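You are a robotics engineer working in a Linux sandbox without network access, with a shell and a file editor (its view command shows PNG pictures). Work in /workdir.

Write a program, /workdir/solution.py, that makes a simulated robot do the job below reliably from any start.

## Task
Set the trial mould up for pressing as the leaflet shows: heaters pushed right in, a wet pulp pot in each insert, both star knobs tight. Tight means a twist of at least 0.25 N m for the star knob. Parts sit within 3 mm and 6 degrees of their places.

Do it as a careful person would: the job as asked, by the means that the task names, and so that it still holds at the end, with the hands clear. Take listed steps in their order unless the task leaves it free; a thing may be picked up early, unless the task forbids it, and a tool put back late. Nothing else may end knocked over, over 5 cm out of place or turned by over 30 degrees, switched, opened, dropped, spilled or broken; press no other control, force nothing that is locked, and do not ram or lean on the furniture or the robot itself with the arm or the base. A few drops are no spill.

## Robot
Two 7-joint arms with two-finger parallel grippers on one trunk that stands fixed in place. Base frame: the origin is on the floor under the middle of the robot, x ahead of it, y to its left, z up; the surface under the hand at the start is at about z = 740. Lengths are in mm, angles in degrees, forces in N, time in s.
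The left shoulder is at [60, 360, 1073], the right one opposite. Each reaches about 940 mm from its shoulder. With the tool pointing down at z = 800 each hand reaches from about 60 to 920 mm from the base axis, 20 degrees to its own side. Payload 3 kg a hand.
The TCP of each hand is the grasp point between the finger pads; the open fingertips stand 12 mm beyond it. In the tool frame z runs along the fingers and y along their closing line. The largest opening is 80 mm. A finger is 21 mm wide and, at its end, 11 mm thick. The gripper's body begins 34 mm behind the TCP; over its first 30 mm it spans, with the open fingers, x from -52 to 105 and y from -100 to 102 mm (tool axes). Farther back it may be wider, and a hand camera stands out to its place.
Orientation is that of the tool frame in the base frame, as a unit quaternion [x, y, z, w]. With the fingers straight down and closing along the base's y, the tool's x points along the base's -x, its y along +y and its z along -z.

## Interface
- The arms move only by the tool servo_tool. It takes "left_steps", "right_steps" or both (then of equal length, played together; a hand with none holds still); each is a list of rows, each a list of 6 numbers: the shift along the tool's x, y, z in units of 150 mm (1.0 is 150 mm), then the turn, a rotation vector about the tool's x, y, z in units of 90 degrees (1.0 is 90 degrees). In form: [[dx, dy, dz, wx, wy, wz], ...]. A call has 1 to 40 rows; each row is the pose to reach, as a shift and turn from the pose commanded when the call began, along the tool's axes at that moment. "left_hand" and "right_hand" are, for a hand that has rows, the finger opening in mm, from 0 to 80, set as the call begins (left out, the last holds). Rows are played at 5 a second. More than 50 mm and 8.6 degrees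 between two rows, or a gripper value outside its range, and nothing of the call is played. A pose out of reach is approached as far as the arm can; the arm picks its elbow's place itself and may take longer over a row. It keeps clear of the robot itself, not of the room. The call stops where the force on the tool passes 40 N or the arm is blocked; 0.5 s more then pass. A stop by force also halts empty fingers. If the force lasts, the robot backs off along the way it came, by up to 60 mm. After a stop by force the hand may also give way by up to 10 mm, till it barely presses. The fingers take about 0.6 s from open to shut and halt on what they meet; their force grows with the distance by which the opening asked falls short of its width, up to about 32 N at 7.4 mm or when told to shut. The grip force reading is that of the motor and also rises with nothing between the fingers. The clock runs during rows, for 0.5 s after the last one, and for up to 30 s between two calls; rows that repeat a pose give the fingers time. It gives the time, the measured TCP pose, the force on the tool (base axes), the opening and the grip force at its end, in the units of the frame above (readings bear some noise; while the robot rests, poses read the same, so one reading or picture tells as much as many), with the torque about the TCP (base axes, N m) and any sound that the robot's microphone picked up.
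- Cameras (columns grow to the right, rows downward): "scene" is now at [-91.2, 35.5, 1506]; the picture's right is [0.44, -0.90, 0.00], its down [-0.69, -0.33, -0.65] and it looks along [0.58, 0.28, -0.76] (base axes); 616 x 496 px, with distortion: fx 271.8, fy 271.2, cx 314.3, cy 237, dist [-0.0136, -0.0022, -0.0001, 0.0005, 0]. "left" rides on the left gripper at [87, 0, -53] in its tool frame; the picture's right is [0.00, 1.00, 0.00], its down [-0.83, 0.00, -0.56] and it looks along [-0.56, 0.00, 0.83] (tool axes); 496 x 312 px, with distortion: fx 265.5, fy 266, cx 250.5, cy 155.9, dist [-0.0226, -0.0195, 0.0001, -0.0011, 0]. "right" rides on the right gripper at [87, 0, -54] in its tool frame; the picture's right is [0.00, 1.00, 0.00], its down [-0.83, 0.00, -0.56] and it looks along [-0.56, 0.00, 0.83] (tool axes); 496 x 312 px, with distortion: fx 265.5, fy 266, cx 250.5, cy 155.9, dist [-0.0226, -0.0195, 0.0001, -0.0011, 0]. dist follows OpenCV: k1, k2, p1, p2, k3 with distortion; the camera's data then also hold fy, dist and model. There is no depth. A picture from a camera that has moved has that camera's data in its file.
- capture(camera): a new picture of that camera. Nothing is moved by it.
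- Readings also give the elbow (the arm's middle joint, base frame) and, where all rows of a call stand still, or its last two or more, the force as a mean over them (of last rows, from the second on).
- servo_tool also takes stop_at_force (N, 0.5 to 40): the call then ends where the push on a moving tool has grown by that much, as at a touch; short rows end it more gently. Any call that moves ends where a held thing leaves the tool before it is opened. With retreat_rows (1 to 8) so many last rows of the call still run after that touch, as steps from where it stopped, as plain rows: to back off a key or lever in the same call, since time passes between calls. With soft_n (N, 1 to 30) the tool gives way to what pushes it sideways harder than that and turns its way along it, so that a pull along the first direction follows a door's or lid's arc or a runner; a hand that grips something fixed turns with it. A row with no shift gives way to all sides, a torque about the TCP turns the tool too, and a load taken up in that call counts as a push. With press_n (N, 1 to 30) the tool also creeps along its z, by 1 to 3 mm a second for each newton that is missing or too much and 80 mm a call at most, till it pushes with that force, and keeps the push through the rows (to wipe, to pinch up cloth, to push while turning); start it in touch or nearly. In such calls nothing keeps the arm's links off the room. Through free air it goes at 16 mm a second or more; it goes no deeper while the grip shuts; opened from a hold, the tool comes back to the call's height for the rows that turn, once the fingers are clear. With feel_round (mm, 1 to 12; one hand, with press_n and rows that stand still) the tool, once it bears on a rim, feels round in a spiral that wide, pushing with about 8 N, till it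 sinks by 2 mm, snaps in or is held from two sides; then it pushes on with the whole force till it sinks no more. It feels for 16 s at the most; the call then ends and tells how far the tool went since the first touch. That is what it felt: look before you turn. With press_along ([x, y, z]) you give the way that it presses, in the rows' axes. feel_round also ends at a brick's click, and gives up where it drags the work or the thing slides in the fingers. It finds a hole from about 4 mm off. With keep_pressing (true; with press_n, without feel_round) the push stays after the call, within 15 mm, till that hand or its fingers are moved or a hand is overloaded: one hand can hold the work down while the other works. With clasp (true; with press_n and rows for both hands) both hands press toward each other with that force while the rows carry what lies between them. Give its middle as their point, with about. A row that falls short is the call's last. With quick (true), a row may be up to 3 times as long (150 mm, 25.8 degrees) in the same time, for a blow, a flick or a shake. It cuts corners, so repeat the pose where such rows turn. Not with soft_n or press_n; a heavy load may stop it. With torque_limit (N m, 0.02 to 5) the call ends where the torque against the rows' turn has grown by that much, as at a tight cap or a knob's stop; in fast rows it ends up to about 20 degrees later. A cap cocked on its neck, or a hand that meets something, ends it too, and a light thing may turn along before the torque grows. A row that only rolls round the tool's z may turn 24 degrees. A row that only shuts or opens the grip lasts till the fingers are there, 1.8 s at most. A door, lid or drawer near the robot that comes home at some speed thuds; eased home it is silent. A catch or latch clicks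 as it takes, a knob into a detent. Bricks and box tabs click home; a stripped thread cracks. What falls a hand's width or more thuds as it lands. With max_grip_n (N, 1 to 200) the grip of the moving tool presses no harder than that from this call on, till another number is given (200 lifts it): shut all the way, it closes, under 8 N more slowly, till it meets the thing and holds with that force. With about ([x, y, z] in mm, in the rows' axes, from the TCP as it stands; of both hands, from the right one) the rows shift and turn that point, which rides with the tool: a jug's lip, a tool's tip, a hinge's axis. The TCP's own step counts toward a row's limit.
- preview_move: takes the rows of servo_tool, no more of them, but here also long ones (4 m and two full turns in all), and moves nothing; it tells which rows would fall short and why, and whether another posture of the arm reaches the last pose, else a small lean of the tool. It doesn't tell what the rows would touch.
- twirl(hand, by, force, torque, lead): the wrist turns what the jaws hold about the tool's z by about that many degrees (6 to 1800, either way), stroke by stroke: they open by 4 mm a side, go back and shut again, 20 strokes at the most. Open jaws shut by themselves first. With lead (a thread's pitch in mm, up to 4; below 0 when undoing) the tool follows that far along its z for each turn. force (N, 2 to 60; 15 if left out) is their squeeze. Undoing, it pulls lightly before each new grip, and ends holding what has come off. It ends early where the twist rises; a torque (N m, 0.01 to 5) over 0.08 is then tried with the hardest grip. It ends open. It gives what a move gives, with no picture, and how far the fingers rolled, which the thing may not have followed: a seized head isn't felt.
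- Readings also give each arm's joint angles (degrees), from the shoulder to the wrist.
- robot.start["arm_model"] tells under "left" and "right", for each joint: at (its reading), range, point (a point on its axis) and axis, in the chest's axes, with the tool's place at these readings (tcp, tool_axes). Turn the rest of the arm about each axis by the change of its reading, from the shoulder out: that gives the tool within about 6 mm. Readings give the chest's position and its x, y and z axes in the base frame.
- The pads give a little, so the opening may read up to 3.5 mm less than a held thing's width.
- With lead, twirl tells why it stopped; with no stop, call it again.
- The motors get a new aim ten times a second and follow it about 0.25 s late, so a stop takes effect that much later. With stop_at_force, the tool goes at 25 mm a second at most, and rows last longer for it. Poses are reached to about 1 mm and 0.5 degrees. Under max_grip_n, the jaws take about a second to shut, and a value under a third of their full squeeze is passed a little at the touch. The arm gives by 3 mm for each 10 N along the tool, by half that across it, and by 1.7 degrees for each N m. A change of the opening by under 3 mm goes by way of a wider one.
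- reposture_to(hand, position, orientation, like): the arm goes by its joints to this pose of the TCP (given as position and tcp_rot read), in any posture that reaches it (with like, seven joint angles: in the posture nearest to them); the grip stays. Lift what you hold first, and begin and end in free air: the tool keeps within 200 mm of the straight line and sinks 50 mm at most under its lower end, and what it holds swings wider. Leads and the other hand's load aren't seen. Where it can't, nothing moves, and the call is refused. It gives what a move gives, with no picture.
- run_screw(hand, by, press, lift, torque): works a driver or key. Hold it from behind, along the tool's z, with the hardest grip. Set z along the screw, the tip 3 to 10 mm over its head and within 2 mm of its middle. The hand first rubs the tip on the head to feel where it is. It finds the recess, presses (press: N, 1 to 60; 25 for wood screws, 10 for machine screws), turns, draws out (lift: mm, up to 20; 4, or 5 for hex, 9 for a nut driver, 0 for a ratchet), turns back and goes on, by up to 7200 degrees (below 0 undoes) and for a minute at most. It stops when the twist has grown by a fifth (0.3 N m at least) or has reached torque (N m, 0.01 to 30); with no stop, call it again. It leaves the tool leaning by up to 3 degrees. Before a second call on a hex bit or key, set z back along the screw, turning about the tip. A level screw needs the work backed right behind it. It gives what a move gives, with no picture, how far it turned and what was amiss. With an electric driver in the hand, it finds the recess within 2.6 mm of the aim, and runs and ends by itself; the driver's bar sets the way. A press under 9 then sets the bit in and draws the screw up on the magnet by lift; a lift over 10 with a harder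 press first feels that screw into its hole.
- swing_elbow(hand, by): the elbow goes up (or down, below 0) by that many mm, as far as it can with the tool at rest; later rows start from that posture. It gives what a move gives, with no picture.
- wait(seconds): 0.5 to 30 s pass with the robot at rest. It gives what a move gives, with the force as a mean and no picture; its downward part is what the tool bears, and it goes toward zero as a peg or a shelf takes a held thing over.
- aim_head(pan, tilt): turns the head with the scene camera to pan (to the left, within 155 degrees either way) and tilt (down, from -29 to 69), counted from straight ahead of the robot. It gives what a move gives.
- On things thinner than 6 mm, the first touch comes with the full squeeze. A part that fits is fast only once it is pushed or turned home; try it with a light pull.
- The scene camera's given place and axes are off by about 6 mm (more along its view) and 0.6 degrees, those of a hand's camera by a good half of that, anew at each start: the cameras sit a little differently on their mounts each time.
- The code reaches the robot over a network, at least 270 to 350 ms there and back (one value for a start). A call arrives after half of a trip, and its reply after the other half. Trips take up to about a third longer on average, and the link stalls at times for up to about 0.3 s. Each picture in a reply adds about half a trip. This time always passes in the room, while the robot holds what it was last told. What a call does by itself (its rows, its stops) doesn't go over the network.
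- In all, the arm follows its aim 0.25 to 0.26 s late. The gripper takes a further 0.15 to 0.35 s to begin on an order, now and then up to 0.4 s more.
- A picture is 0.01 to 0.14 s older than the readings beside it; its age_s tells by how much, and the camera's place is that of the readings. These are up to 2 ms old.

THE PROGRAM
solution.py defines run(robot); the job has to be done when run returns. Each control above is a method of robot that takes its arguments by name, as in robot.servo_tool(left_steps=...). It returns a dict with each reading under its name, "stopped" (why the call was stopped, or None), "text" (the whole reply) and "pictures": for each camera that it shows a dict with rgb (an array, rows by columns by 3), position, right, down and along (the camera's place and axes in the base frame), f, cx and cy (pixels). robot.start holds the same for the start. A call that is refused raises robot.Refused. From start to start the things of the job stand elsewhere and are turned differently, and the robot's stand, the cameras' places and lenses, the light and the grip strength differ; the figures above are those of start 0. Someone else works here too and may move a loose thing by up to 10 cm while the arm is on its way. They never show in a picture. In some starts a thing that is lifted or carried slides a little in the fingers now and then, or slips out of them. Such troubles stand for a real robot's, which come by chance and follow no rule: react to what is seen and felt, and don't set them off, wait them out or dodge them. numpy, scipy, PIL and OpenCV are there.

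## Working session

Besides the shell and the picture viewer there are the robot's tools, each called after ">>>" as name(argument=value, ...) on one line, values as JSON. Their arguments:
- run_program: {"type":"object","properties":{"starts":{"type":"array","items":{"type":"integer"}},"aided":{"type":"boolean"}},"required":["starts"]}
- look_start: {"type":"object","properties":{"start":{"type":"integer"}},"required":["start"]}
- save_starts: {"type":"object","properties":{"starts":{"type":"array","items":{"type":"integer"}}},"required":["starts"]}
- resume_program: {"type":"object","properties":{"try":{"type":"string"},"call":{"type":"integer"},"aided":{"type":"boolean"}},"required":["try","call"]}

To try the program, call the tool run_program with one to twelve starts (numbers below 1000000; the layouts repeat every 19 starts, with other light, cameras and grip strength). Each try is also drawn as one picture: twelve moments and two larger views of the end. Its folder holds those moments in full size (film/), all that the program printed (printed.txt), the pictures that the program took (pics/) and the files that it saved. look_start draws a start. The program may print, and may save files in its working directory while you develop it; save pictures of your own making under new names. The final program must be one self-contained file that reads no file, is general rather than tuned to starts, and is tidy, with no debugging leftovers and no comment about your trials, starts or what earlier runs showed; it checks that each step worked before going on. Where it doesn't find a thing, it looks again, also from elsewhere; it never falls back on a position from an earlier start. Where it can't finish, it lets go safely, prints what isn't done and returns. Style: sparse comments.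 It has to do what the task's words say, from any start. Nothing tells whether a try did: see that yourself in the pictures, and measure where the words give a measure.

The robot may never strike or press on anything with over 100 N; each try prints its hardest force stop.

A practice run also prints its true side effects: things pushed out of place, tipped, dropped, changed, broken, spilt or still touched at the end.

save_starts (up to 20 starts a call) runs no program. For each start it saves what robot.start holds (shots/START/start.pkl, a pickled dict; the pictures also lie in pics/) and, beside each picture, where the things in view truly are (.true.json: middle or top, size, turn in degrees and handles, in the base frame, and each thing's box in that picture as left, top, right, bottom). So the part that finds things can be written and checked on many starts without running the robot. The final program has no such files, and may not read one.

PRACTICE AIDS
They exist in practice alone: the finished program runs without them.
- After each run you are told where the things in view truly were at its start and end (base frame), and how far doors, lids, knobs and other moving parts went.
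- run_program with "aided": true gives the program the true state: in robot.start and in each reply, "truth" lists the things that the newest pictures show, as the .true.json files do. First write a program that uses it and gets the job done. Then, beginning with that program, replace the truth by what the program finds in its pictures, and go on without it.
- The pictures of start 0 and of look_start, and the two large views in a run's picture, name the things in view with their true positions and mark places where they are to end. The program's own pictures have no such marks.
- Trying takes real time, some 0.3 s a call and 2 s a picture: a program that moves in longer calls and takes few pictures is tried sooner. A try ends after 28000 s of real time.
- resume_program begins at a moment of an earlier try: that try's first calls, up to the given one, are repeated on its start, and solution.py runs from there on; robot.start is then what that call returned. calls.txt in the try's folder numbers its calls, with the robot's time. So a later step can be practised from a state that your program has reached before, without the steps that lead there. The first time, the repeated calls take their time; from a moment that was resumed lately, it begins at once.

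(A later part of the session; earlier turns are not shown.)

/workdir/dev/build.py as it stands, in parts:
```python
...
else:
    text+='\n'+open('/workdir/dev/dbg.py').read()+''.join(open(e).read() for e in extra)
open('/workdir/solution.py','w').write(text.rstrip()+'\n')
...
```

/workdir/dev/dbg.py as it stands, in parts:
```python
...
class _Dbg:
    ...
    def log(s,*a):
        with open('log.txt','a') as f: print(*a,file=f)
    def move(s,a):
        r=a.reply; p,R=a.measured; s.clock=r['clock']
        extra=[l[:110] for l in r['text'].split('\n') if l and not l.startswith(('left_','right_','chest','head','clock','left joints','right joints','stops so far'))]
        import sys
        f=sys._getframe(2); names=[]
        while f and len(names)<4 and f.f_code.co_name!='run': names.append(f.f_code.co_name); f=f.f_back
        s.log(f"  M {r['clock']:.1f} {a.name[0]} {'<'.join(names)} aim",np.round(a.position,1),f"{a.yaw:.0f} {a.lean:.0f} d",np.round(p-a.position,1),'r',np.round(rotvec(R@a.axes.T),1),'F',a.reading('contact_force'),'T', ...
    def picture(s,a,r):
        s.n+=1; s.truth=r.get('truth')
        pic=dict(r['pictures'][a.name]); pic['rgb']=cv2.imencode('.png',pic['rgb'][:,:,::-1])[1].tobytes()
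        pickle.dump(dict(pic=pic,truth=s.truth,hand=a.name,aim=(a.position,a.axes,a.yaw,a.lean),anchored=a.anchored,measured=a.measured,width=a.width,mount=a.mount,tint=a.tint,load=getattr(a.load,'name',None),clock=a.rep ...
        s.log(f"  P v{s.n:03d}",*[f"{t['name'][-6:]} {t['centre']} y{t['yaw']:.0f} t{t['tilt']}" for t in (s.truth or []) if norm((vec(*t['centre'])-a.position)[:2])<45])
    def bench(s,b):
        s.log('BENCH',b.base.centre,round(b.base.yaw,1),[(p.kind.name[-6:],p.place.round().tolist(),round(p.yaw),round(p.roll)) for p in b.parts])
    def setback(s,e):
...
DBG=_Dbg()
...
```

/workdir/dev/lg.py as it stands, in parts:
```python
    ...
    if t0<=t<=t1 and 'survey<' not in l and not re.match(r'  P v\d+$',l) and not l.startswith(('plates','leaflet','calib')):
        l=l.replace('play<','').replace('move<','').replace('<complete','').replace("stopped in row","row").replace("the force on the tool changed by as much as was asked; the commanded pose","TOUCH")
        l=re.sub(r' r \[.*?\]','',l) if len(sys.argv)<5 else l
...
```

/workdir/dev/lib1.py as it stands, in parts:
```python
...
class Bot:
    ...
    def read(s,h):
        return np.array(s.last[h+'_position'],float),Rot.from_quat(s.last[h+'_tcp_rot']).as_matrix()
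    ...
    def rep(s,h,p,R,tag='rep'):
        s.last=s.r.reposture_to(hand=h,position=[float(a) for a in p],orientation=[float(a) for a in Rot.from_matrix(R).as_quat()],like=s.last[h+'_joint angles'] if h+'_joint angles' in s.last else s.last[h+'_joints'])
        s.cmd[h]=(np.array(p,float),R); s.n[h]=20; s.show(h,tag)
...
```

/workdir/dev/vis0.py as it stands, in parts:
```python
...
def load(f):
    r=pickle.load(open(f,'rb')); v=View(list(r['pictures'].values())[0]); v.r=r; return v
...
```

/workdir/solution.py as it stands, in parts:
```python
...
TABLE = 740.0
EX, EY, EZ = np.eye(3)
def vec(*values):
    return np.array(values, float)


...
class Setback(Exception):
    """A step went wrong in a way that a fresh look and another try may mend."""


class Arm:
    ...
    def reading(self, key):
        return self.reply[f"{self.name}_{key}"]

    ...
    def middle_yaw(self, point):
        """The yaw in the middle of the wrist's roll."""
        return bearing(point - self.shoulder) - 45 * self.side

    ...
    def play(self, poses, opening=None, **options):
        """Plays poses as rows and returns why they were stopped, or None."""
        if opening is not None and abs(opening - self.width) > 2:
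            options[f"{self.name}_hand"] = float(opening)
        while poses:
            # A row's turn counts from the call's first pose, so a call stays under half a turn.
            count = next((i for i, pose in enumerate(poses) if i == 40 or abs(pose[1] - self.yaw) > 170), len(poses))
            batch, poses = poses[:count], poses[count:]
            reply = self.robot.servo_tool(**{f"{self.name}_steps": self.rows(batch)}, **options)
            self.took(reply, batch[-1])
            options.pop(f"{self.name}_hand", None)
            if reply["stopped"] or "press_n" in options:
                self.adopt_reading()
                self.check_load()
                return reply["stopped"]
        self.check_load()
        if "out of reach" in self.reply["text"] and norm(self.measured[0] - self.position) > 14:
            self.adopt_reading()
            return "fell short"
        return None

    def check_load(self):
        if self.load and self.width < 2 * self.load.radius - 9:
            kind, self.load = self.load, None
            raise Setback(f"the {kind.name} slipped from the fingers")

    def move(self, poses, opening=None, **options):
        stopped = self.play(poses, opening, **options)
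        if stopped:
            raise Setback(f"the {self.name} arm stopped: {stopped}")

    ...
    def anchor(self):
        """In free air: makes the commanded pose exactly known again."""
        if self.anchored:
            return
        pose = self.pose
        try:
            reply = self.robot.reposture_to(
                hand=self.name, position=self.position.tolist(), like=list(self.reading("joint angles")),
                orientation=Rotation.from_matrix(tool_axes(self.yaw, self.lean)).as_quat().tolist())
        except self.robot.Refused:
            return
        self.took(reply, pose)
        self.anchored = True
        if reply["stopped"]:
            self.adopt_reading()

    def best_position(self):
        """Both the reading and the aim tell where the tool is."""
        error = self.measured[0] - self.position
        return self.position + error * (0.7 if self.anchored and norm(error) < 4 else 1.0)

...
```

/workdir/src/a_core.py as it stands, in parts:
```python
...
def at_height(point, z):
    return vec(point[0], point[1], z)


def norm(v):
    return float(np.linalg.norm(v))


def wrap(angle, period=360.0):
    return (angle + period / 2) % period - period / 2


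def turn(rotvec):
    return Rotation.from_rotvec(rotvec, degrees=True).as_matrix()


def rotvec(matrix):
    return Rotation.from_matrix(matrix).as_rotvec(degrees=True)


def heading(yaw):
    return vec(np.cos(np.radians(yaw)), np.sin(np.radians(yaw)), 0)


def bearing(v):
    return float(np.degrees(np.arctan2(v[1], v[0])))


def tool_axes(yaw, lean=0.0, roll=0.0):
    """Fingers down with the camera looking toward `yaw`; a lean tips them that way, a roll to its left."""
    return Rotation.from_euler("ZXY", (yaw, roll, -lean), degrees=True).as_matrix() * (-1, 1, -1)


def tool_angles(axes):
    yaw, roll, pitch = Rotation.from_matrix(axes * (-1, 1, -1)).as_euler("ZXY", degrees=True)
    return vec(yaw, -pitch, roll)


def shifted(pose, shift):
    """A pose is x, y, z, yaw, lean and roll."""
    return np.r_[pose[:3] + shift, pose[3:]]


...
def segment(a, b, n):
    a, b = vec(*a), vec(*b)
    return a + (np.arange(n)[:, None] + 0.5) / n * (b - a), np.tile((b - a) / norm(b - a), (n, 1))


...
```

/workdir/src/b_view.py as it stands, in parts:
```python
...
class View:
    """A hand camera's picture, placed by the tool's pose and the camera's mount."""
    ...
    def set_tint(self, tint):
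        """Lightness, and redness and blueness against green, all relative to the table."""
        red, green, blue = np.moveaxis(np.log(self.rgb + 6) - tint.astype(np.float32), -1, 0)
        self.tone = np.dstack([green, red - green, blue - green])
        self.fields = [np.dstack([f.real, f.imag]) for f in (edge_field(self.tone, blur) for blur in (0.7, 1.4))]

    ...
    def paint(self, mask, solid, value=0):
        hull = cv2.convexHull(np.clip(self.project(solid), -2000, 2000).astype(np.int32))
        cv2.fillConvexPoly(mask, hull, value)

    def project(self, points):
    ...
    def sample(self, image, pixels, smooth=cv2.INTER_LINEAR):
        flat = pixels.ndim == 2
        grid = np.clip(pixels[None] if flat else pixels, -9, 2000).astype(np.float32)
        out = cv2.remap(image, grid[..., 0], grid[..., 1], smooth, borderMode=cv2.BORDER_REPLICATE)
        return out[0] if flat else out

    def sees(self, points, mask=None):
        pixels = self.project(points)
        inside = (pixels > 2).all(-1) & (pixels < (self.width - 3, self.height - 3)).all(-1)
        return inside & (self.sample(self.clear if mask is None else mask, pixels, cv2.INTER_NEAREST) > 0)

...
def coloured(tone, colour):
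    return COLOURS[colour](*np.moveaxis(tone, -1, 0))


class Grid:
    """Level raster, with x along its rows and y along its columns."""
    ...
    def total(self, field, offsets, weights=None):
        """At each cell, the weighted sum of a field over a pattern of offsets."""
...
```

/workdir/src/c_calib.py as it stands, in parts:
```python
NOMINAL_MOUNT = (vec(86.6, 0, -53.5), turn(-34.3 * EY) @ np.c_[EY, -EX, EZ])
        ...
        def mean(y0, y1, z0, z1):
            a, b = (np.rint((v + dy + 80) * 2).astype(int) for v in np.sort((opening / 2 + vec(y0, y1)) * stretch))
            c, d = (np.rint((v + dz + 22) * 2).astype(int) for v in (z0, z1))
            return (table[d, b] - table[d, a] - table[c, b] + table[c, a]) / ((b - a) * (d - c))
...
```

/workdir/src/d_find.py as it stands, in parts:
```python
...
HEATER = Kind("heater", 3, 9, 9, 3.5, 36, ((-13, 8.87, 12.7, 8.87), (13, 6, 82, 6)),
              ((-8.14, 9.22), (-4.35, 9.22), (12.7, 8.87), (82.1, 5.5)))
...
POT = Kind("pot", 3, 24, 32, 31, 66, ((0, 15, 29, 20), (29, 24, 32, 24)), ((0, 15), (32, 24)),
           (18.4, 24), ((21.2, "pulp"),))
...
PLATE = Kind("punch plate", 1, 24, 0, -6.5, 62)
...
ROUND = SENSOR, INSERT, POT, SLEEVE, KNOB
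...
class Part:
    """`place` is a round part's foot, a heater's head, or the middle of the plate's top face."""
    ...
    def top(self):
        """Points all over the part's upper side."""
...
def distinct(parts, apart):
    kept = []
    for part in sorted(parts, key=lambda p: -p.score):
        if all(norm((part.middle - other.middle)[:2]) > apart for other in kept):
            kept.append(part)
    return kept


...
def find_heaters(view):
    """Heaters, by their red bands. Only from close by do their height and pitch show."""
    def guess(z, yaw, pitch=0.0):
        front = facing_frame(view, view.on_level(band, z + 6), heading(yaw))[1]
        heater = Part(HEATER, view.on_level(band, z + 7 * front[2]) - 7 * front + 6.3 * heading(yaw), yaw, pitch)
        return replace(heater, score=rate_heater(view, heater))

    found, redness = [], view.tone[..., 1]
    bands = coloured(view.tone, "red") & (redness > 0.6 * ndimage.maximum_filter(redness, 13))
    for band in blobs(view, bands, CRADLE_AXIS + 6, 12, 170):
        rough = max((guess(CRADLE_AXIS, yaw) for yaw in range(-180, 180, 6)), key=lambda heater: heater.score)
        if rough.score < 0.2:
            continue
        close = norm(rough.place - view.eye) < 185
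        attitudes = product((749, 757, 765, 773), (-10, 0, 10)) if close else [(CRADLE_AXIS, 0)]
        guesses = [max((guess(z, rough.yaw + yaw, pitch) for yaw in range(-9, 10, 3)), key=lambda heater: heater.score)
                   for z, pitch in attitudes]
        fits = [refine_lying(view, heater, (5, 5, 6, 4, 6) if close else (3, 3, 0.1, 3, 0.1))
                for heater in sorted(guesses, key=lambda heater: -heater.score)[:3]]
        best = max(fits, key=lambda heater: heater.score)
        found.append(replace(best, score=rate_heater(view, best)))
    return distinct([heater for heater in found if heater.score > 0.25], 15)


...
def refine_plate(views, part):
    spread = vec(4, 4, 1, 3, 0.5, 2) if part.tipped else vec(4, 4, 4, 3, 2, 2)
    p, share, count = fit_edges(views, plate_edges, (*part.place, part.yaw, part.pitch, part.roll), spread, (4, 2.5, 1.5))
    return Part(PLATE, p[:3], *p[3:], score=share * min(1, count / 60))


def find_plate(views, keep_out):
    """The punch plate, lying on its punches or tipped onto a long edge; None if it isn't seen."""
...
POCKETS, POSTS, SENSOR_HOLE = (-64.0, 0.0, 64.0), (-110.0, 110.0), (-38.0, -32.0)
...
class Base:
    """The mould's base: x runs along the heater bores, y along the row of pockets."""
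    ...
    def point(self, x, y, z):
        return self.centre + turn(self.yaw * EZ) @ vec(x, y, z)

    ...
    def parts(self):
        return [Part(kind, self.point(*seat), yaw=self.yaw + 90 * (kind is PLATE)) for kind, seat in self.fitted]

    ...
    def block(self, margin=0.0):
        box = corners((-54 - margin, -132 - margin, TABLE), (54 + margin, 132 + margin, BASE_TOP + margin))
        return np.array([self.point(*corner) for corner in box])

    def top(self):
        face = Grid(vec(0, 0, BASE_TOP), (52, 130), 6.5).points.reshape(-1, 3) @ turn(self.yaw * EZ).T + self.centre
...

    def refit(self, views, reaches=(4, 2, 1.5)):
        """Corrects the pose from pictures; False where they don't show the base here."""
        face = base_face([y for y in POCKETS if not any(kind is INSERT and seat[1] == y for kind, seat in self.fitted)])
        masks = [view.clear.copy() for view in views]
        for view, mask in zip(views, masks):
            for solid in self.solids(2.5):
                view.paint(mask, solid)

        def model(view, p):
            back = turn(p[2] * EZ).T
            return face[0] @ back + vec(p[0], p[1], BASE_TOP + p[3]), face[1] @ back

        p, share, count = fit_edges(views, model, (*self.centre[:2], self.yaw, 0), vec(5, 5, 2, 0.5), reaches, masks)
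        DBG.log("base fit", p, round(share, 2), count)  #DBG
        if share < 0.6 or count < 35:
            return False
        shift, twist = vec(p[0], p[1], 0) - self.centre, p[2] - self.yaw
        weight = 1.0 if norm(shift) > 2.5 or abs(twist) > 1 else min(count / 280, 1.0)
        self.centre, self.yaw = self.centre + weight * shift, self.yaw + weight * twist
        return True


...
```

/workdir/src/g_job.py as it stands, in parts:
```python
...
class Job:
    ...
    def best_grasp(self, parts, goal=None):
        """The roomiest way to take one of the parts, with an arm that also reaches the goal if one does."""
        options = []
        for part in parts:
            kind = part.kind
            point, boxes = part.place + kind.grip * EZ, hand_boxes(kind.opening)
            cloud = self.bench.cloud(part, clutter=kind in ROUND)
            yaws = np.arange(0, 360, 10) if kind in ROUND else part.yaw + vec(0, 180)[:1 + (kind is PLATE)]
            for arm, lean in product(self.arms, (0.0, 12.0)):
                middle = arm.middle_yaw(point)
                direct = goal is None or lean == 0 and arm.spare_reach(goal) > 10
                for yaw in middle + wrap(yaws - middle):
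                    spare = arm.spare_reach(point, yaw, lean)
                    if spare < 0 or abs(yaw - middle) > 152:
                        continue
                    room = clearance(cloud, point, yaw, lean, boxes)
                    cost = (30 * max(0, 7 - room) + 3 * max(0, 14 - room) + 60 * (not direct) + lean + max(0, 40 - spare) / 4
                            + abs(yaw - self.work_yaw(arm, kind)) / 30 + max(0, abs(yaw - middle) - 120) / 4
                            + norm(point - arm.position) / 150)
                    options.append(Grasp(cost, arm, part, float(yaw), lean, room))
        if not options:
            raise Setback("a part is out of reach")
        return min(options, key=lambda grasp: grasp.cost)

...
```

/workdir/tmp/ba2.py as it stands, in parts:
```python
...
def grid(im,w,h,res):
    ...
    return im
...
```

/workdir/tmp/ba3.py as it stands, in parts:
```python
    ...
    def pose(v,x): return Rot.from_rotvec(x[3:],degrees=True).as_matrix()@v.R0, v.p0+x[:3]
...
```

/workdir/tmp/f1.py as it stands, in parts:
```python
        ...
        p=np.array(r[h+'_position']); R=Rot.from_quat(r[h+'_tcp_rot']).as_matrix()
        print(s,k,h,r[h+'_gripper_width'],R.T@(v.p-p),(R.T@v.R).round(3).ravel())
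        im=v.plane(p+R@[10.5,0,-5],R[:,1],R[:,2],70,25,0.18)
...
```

```bash
cd /workdir; sed -i 's/if heater.score > 0.25\], 15)/if heater.score > 0.35], 15)/' src/d_find.py; cat > src/e_bench.py <<'E'
# ---------------------------------------------------------------- the bench

CLUTTER_HEIGHT = 30.0


def hand_boxes(opening, load=None, shut=False):
    """The hand and its load, as boxes (low corner, high corner) in the tool's frame."""
    boxes = [((-33, -102, -300), (33, 102, -34)), ((-52, -80, -300), (62, 80, -38)),
             ((62, -62, -300), (85, 62, -38)), ((85, -42, -300), (108, 42, -38)), ((-62, -75, -300), (62, 75, -100))]
    for side, (outer, front) in product((-1, 1), ((14.5, 12), (21, -4), (27, -13))):
        low, high = sorted((side * opening / 2 * (not shut), side * (opening / 2 + outer)))
        boxes.append(((-10.5, low, -40), (10.5, high, front)))
    if load is not None:
        boxes.append((load.min(0), load.max(0)))
    return np.array(boxes, float)


def box_corners(boxes):
    return np.stack([boxes[:, ends, range(3)] for ends in product((0, 1), repeat=3)], 1)


def lowest(pose, boxes):
    return pose[2] + (box_corners(boxes) @ tool_axes(*pose[3:])[2]).min()


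def clearance(cloud, pose, boxes):
    near = cloud[np.linalg.norm(cloud[:, :2] - pose[:2], axis=1) < 300]
    local = ((near - pose[:3]) @ tool_axes(*pose[3:]))[:, None]
    gaps = np.maximum(np.maximum(boxes[:, 0] - local, local - boxes[:, 1]), 0)
    return float(np.sqrt((gaps ** 2).sum(-1).min(initial=1e4)))


def passing_height(cloud, pose, boxes):
    """The lowest TCP height at which the hand passes well over everything."""
    near = cloud[np.linalg.norm(cloud[:, :2] - pose[:2], axis=1) < 300]
    local = ((near - at_height(pose, 0)) @ turn(pose[3] * EZ))[:, None]
    solids = box_corners(boxes) @ tool_axes(0, *pose[4:]).T
    low, high = solids.min(1), solids.max(1)
    under = ((local[..., :2] > low[:, :2] - 16) & (local[..., :2] < high[:, :2] + 16)).all(-1)
    return max(TABLE + 70, ((local[..., 2] - low[:, 2] + 12) * under).max(initial=0))


class Bench:
    """What is known of the table: the base, loose parts, the leaflet, clutter and free room."""

    def __init__(self):
        self.grid = Grid(vec(640, 200, TABLE), (440, 760), 4)
        self.base, self.parts, self.leaflet = None, [], None
        self.free = np.zeros(self.grid.points.shape[:2], bool)
        self.clutter = self.wall = np.empty((0, 3))

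    def loose(self, kind):
        return [part for part in self.parts if part.kind is kind]

    def left_to_fit(self, kind):
        return kind.count - sum(fitted is kind for fitted, _ in self.base.fitted)

    def beside_base(self, view):
        mask = view.clear.copy()
        for solid in [self.base.block(), *self.base.solids(1)]:
            view.paint(mask, solid)
        return mask

    def detect(self, view, kind, lying=False):
        """Loose parts of a kind in one picture."""
        if not self.left_to_fit(kind):
            return []
        found = find_heaters(view) if kind is HEATER else (find_lying if lying else find_round)(view, kind)
        mask = self.beside_base(view)
        return [part for part in found if view.sees((part.middle + kind.height / 2 * EZ)[None], mask)[0]
                and not self.in_bore(part) and self.before_leaflet(part.place)]

    def in_bore(self, part):
        x, y, _ = self.base.local(part.place + 70 * part.axis)
        return part.kind is HEATER and abs(x) < 54 and abs(y) < 132

    def before_leaflet(self, point):
        if self.leaflet is None:
            return True
        depth, side, _ = (point - self.leaflet[0]) @ turn(self.leaflet[1] * EZ)
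        return depth < 0 or abs(side) > 210

    def locate_base(self, views):
        fitted = self.base.fitted if self.base else []
        if self.base and self.base.refit(views, (5, 3, 1.5)):
            return True
        for place, yaw in find_base(views, () if any(kind is INSERT for kind, _ in fitted) else POCKETS):
            base = Base(place, yaw)
            base.fitted = fitted
            if base.refit(views, (5, 3, 1.5)):
                self.base = base
                return True
        return False

    def gather(self, views, kind, near=None):
        """A kind's parts in the pictures; fallen ones are sought where too few stand, or none at a given place."""
        apart = max(1.6 * kind.radius, 24)
        found = distinct([part for view in views for part in self.detect(view, kind)], apart)
        enough = (len(found) >= self.left_to_fit(kind) if near is None
                  else any(norm(part.middle - near) < apart for part in found))
        if kind in ROUND and not enough:
            fallen = distinct([part for view in views for part in self.detect(view, kind, lying=True)], apart)
            found += [part for part in fallen if all(norm(part.middle - other.middle) > apart for other in found)]
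        return found[:self.left_to_fit(kind)]

    def rebuild(self, views):
        """Takes everything in afresh from pictures of the whole table."""
        points = self.grid.points
        seen = np.array([view.sees(points) for view in views])
        tones = np.array([view.sample(view.tone, view.project(points)) for view in views])
        self.free = (seen & coloured(tones, "table")).any(0)
        self.find_leaflet((seen & coloured(tones, "pale")).any(0) & ~self.free)
        self.parts = [part for kind in (HEATER, *ROUND) for part in self.gather(views, kind)]
        if self.left_to_fit(PLATE):
            plate = find_plate(views, [self.base.block(3)])
            self.parts += [plate] * bool(plate)
        busy = np.zeros_like(self.free)
        for view in views:
            mask = view.clear.copy()
            for solid in [self.base.block(5), *self.base.solids(5), *(p.solid(5) for p in self.parts + self.base.parts())]:
                view.paint(mask, solid)
            busy |= view.sees(points, mask)
        labels, _ = ndimage.label(ndimage.binary_opening(self.free, iterations=2))
        largest = labels == np.bincount(labels[labels > 0]).argmax()
        table = np.zeros(largest.shape, np.uint8)
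        cv2.fillConvexPoly(table, cv2.convexHull(cv2.findNonZero(largest.astype(np.uint8))), 1)
        self.free &= table > 0
        busy = ndimage.binary_opening(busy & ~self.free & ndimage.binary_erosion(table, iterations=3))
        self.clutter = points[busy] + CLUTTER_HEIGHT * EZ

    def find_leaflet(self, white):
        """The leaflet stands like a tent: a long white foot with free table before and beside it."""
        sheet = Grid(vec(35, 0, 0), (25, 200), 25).points.reshape(-1, 3)
        front = segment((-8, -210, 0), (-8, 210, 0), 16)[0]
        sides = np.array([(x, y, 0) for x in (10, 30) for y in (-220, 220)], float)
        best = 1.3
        for yaw in range(-44, 45, 2):
            back = turn(yaw * EZ).T
            score = sum(weight * self.grid.total(field.astype(np.float32), offsets @ back) / len(offsets)
                        for weight, field, offsets in ((1, white, sheet), (1, self.free, front), (0.3, self.free, sides)))
            cell = np.unravel_index(score.argmax(), score.shape)
            if score[cell] > best:
                best, self.leaflet = score[cell], (self.grid.points[cell], yaw)
        DBG.log("leaflet", self.leaflet, best)  #DBG
        if self.leaflet:
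            face = [(z / 2.75 - 3, y, z) for z in range(0, 271, 10) for y in range(-216, 217, 12)]
            rear = [(193 - x, y, z) for x, y, z in face[::2]]
            self.wall = self.leaflet[0] + np.array(face + rear) @ turn(self.leaflet[1] * EZ).T

    def update(self, view, sought):
        """Takes in the loose parts of one picture; returns those of the sought part's kind."""
        mask, shown = self.beside_base(view), {}
        for kind in (HEATER, *ROUND):
            shown[kind] = self.gather([view], kind, sought.middle) if kind is sought.kind else self.detect(view, kind)
        if sought.kind is PLATE:
            plate = refine_plate([view], sought)
            plate = plate if plate.score > 0.6 else find_plate([view], [self.base.block(3)])
            shown[PLATE] = [plate] * bool(plate)
        for kind, found in shown.items():
            others = [p for p in self.loose(kind) if all(norm((p.middle - f.middle)[:2]) > 22 for f in found)]
            others.sort(key=lambda part: view.sees(part.top(), mask).mean())
            self.parts = [p for p in self.parts if p.kind is not kind] + (found + others)[:self.left_to_fit(kind)]
        return [part for part in shown[sought.kind] if part in self.parts]

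    def cloud(self, without=None, clutter=True):
        """Points on top of everything that the hand could meet."""
        return np.vstack([self.base.top(), self.wall, self.clutter[:len(self.clutter) * clutter],
                          *(part.top() for part in self.parts if part is not without)])

    def route(self, start, end, boxes, step):
        """Poses from above `start` to above `end`, low but over everything."""
        cloud, options = self.cloud(), []
        for gap in (None, 40, 110, 170) if self.leaflet else (None,):
            stops = [start, end]
            if gap:
                back = heading(self.leaflet[1])
                stops[1:1] = [shifted(pose, -back * max(0, (pose[:3] - self.leaflet[0]) @ back + gap)) for pose in stops]
            stops = np.array(stops)
            steps = np.diff(stops, axis=0)
            marks = np.r_[0, np.cumsum(np.maximum(np.linalg.norm(steps[:, :2], axis=1),
                                                  step / 7 * np.linalg.norm(steps[:, 3:], axis=1)) + 1e-3)]
            way = np.linspace(0, marks[-1], int(marks[-1] / step) + 2)
            poses = np.column_stack([np.interp(way, marks, column) for column in stops.T])
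            need = np.array([passing_height(cloud, pose, boxes) for pose in poses])
            need[[0, -1]] = np.maximum(need[[0, -1]], stops[[0, -1], 2])
            z = (need - 0.9 * np.abs(way[:, None] - way)).max(1)
            poses[:, 2] = np.minimum(np.maximum.accumulate(z), np.maximum.accumulate(z[::-1])[::-1])
            options.append((poses[:, 2].max() + 0.1 * marks[-1], len(options), poses))
            if poses[:, 2].max() < max(start[2], end[2], 905) + 1:
                break
        return min(options)[2]

    def free_spots(self, radius, near):
        """Places on open table away from the base and its heater lanes, the nearest first."""
        points = self.grid.points[::4, ::4]
        room = ndimage.distance_transform_edt(self.free)[::4, ::4] * self.grid.step
        x, y, _ = np.moveaxis(np.abs(self.base.local(points) + 55 * EX), -1, 0)
        spots = points[(room > radius + 26) & ((x > 150 + radius) | (y > 170 + radius))]
        for part in self.parts:
            gaps = np.linalg.norm(spots[:, None, :2] - part.top()[:, :2], axis=2).min(1, initial=np.inf)
            spots = spots[gaps > radius + 36]
        return spots[np.argsort(np.linalg.norm(spots - near, axis=1))]


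E
cat > src/f_arm.py <<'E'
# ---------------------------------------------------------------- arms

class Setback(Exception):
    """A step went wrong in a way that a fresh look and another try may mend."""


@dataclass(eq=False)
class Grasp:
    """A way to hold a part: the tool's pose, and the lean at which the part then is as in its seat."""
    part: Part
    pose: np.ndarray
    level: float

    @property
    def offset(self):
        """The part's place in the tool's frame; the fingers centre it."""
        return (self.part.place - self.pose[:3]) @ tool_axes(*self.pose[3:]) * (1, 0, 1)

    @property
    def solid(self):
        return (self.part.solid() - self.pose[:3]) @ tool_axes(*self.pose[3:])

    def placing(self, place, yaw, lean):
        """The tool's pose that puts the part's place there."""
        return np.r_[place - tool_axes(yaw, lean) @ self.offset, yaw, lean, 0]

    def carried(self, pose):
        """The part with the tool at a pose."""
        twist = self.part.yaw - self.pose[3] if self.part.kind not in ROUND else 0.0
        return Part(self.part.kind, pose[:3] + tool_axes(*pose[3:]) @ self.offset, pose[3] + twist,
                    (self.level - pose[4]) * np.cos(np.radians(twist)))


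class Arm:
    """One arm, with the pose last commanded; its yaw isn't wrapped."""

    def __init__(self, robot, name):
        self.robot, self.name = robot, name
        self.side = 1 if name == "left" else -1
        self.shoulder = vec(60, 360 * self.side, 1073)
        self.reply = robot.start
        self.mount, self.tint = NOMINAL_MOUNT, np.zeros(3)
        self.load = None
        self.adopt_reading()

    def reading(self, key):
        return self.reply[f"{self.name}_{key}"]

    @property
    def measured(self):
        return vec(*self.reading("position")), Rotation.from_quat(self.reading("tcp_rot")).as_matrix()

    @property
    def position(self):
        return self.pose[:3]

    @property
    def axes(self):
        return tool_axes(*self.pose[3:])

    @property
    def width(self):
        return self.reading("gripper_width")

    def adopt_reading(self):
        position, axes = self.measured
        self.pose = np.r_[position, tool_angles(axes)]
        wrist = bearing(position - self.shoulder) + self.side * self.reading("joint angles")[6]
        self.pose[3] = wrist + wrap(self.pose[3] - wrist)
        self.anchored = False

    def spare_reach(self, point, *angles):
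        fingers = tool_axes(*angles)[:, 2] if angles else -EZ
        flange = point - 210 * fingers - self.shoulder
        outward = flange - (flange @ fingers) * fingers
        return 700 - norm(flange - 88 * outward / norm(outward))

    def middle_yaw(self, point):
        """The yaw in the middle of the wrist's roll."""
        return bearing(point[:3] - self.shoulder) - 45 * self.side

    def unwound(self, pose):
        middle = self.middle_yaw(pose)
        return np.r_[pose[:3], middle + wrap(pose[3] - middle), pose[4:]]

    def strain(self, pose):
        """A cost that grows toward the limits of the arm's reach and its wrist's roll."""
        spare, roll = self.spare_reach(pose[:3], *pose[3:]), abs(pose[3] - self.middle_yaw(pose)) + norm(pose[4:]) / 2
        if not 0 < spare < 490 or roll > 154:
            return np.inf
        return max(0, 40 - spare, spare - 440) / 4 + max(0, roll - 120) / 4

    def rows(self, poses):
        back = self.axes.T
        return [[*(back @ (pose[:3] - self.position) / 150), *(rotvec(back @ tool_axes(*pose[3:])) / 90)] for pose in poses]

    def took(self, reply, pose):
        self.reply, self.pose = reply, np.array(pose)
        DBG.move(self)  #DBG

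    def play(self, poses, opening=None, **options):
        """Plays poses as rows and returns why they were stopped, or None."""
        if opening is not None and abs(opening - self.width) > 2:
            options[f"{self.name}_hand"] = float(opening)
        while len(poses):
            # A row's turn counts from the call's first pose, so a call stays under half a turn.
            count = next((i for i, pose in enumerate(poses) if i == 40 or norm((pose - self.pose)[3:]) > 165), len(poses))
            batch, poses = poses[:count], poses[count:]
            reply = self.robot.servo_tool(**{f"{self.name}_steps": self.rows(batch)}, **options)
            self.took(reply, batch[-1])
            options.pop(f"{self.name}_hand", None)
            if reply["stopped"] or "press_n" in options:
                self.adopt_reading()
                self.check_load()
                return reply["stopped"]
        self.check_load()
        position, axes = self.measured
        if "out of reach" in self.reply["text"] and (norm(position - self.position) > 14 or norm(rotvec(axes @ self.axes.T)) > 5):
            self.adopt_reading()
            return "fell short"
        return None

    def check_load(self):
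        if self.load and (self.width < 2 * self.load.part.kind.radius - 9 or "left the tool" in self.reply["text"]):
            kind, self.load = self.load.part.kind, None
            raise Setback(f"the {kind.name} slipped from the fingers")

    def move(self, poses, opening=None):
        stopped = self.play(poses, opening)
        if stopped:
            raise Setback(f"the {self.name} arm stopped: {stopped}")

    def line(self, goal, step=45.0, eased=True, start=None):
        """Poses along a straight line to a pose or a point."""
        start = self.pose if start is None else start
        way = np.r_[goal, start[len(goal):]] - start
        count = max(1, int(np.ceil(max(norm(way[:3]) / step, norm(way[3:]) / 8) * (1.5 if eased else 1))))
        share = np.arange(1, count + 1)[:, None] / count
        return list(start + way * (share * share * (3 - 2 * share) if eased else share))

    def glide(self, goal, step=20.0):
        self.move(self.line(goal, step))

    def rise(self, z):
        if z > self.pose[2]:
            self.glide(at_height(self.pose, z), 30)

    def touch(self, goal, force, slow=0.0):
        """Goes toward a point, the last `slow` mm of the way slowly; True if the hand met something."""
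        start, way = self.pose, goal[:3] - self.position
        brake = shifted(start, way * max(0, 1 - slow / norm(way)))
        rows = self.line(brake, 4.5, False) * (slow < norm(way)) + self.line(goal[:3], 1.6, False, brake) * (slow > 0)
        stopped = self.play(rows, stop_at_force=force)
        if stopped and "as was asked" in stopped:
            self.pose = shifted(start, way * ((self.position - start[:3]) @ way) / (way @ way))
        return bool(stopped)

    def set_fingers(self, opening, **options):
        self.play([self.pose] * 3, opening, **options)

    def grip(self, grasp):
        """Shuts the fingers on a part; False, with them open again, if it isn't between them."""
        kind = grasp.part.kind
        self.play([self.pose] * 4, 0, max_grip_n=8 if kind is POT else 200)
        if -7 < self.width - 2 * kind.radius < 3:
            self.load = replace(grasp, pose=np.r_[self.best_position(), self.pose[3:]])
            return True
        self.set_fingers(kind.opening)
        return False

    def release(self):
        kind, self.load = self.load.part.kind, None
        self.set_fingers(min(kind.opening, 66))

    def anchor(self):
        """In free air: makes the commanded pose exactly known again."""
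        if self.anchored:
            return
        try:
            reply = self.robot.reposture_to(
                hand=self.name, position=self.position.tolist(), like=list(self.reading("joint angles")),
                orientation=Rotation.from_matrix(self.axes).as_quat().tolist())
        except self.robot.Refused:
            return
        self.took(reply, self.pose)
        self.anchored = True
        if reply["stopped"]:
            self.adopt_reading()
        self.check_load()

    def best_position(self):
        """Both the reading and the aim tell where the tool is."""
        error = self.measured[0] - self.position
        return self.position + error * (0.7 if self.anchored and norm(error) < 4 else 1.0)

    def look(self):
        picture = self.robot.capture(camera=self.name)
        DBG.picture(self, picture)  #DBG
        axes = turn((0.7 if self.anchored else 1.0) * rotvec(self.measured[1] @ self.axes.T)) @ self.axes
        view = View(picture["pictures"][self.name], self.best_position(), axes, self.width, self.mount)
        view.set_tint(self.tint)
        return view


E
python3 - <<'E'
p='/workdir/dev/dbg.py'; s=open(p).read()
s=s.replace('f"{a.yaw:.0f} {a.lean:.0f} d"','f"{a.pose[3]:.0f} {a.pose[4]:.0f} {a.pose[5]:.0f} d"').replace("aim=(a.position,a.axes,a.yaw,a.lean)","aim=(a.position,a.axes,a.pose[3],a.pose[4])").replace("load=getattr(a.load,'name',None)","load=a.load and a.load.part.kind.name")
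s=s.replace("round(p.yaw),round(p.roll))","round(p.yaw),round(p.pitch),round(p.roll))")
open(p,'w').write(s)
E
```

```text
(no output)
```

```bash
cd /workdir && ls src dev old && wc -l src/*.py dev/dbg.py && cat src/a_core.py
```

```text
dev:
build.py
dbg.py
ex1.py
ex10.py
ex11.py
ex12.py
ex13.py
ex14.py
ex15.py
ex16.py
ex17.py
ex2.py
ex3.py
ex4.py
ex5.py
ex6.py
ex7.py
ex8.py
ex9.py
ld.py
lg.py
lib0.py
lib1.py
mont.py
pr.py
show.py
st.py
vis0.py

old:
src_023

src:
a_core.py
b_view.py
c_calib.py
d_find.py
e_bench.py
f_arm.py
g_job.py
   87 src/a_core.py
  215 src/b_view.py
   56 src/c_calib.py
  369 src/d_find.py
  204 src/e_bench.py
  204 src/f_arm.py
  369 src/g_job.py
   23 dev/dbg.py
 1527 total
"""Sets the trial mould up for pressing, in the leaflet's order: heaters, sensor,
inserts, pots, stop sleeves, punch plate, star knobs. Millimetres and degrees."""
from dataclasses import dataclass, replace
from itertools import product

import cv2
import numpy as np
from scipy import ndimage
from scipy.optimize import least_squares
from scipy.spatial.transform import Rotation

TABLE = 740.0
EX, EY, EZ = np.eye(3)


def vec(*values):
    return np.array(values, float)


def at_height(point, z):
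    return vec(point[0], point[1], z)


def norm(v):
    return float(np.linalg.norm(v))


def wrap(angle, period=360.0):
    return (angle + period / 2) % period - period / 2


def turn(rotvec):
    return Rotation.from_rotvec(rotvec, degrees=True).as_matrix()


def rotvec(matrix):
    return Rotation.from_matrix(matrix).as_rotvec(degrees=True)


def heading(yaw):
    return vec(np.cos(np.radians(yaw)), np.sin(np.radians(yaw)), 0)


def bearing(v):
    return float(np.degrees(np.arctan2(v[1], v[0])))


def tool_axes(yaw, lean=0.0, roll=0.0):
    """Fingers down with the camera looking toward `yaw`; a lean tips them that way, a roll to its left."""
    return Rotation.from_euler("ZXY", (yaw, roll, -lean), degrees=True).as_matrix() * (-1, 1, -1)


def tool_angles(axes):
    yaw, roll, pitch = Rotation.from_matrix(axes * (-1, 1, -1)).as_euler("ZXY", degrees=True)
    return vec(yaw, -pitch, roll)


def shifted(pose, shift):
    """A pose is x, y, z, yaw, lean and roll."""
    return np.r_[pose[:3] + shift, pose[3:]]


def circle(centre, radius, n, u=EX, v=EY):
    """Points on a circle, and their tangents."""
    a = np.arange(n)[:, None] * 2 * np.pi / n
    return centre + radius * (np.cos(a) * u + np.sin(a) * v), np.cos(a) * v - np.sin(a) * u


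def segment(a, b, n):
    a, b = vec(*a), vec(*b)
    return a + (np.arange(n)[:, None] + 0.5) / n * (b - a), np.tile((b - a) / norm(b - a), (n, 1))


def join(curves):
    return np.vstack([c[0] for c in curves]), np.vstack([c[1] for c in curves])


def corners(low, high):
    return np.array([(x, y, z) for x in (low[0], high[0]) for y in (low[1], high[1])
                     for z in (low[2], high[2])], float)


def drum(foot, radius, height):
    ring = circle(foot, radius, 16)[0]
    return np.vstack([ring, ring + height * EZ])
```

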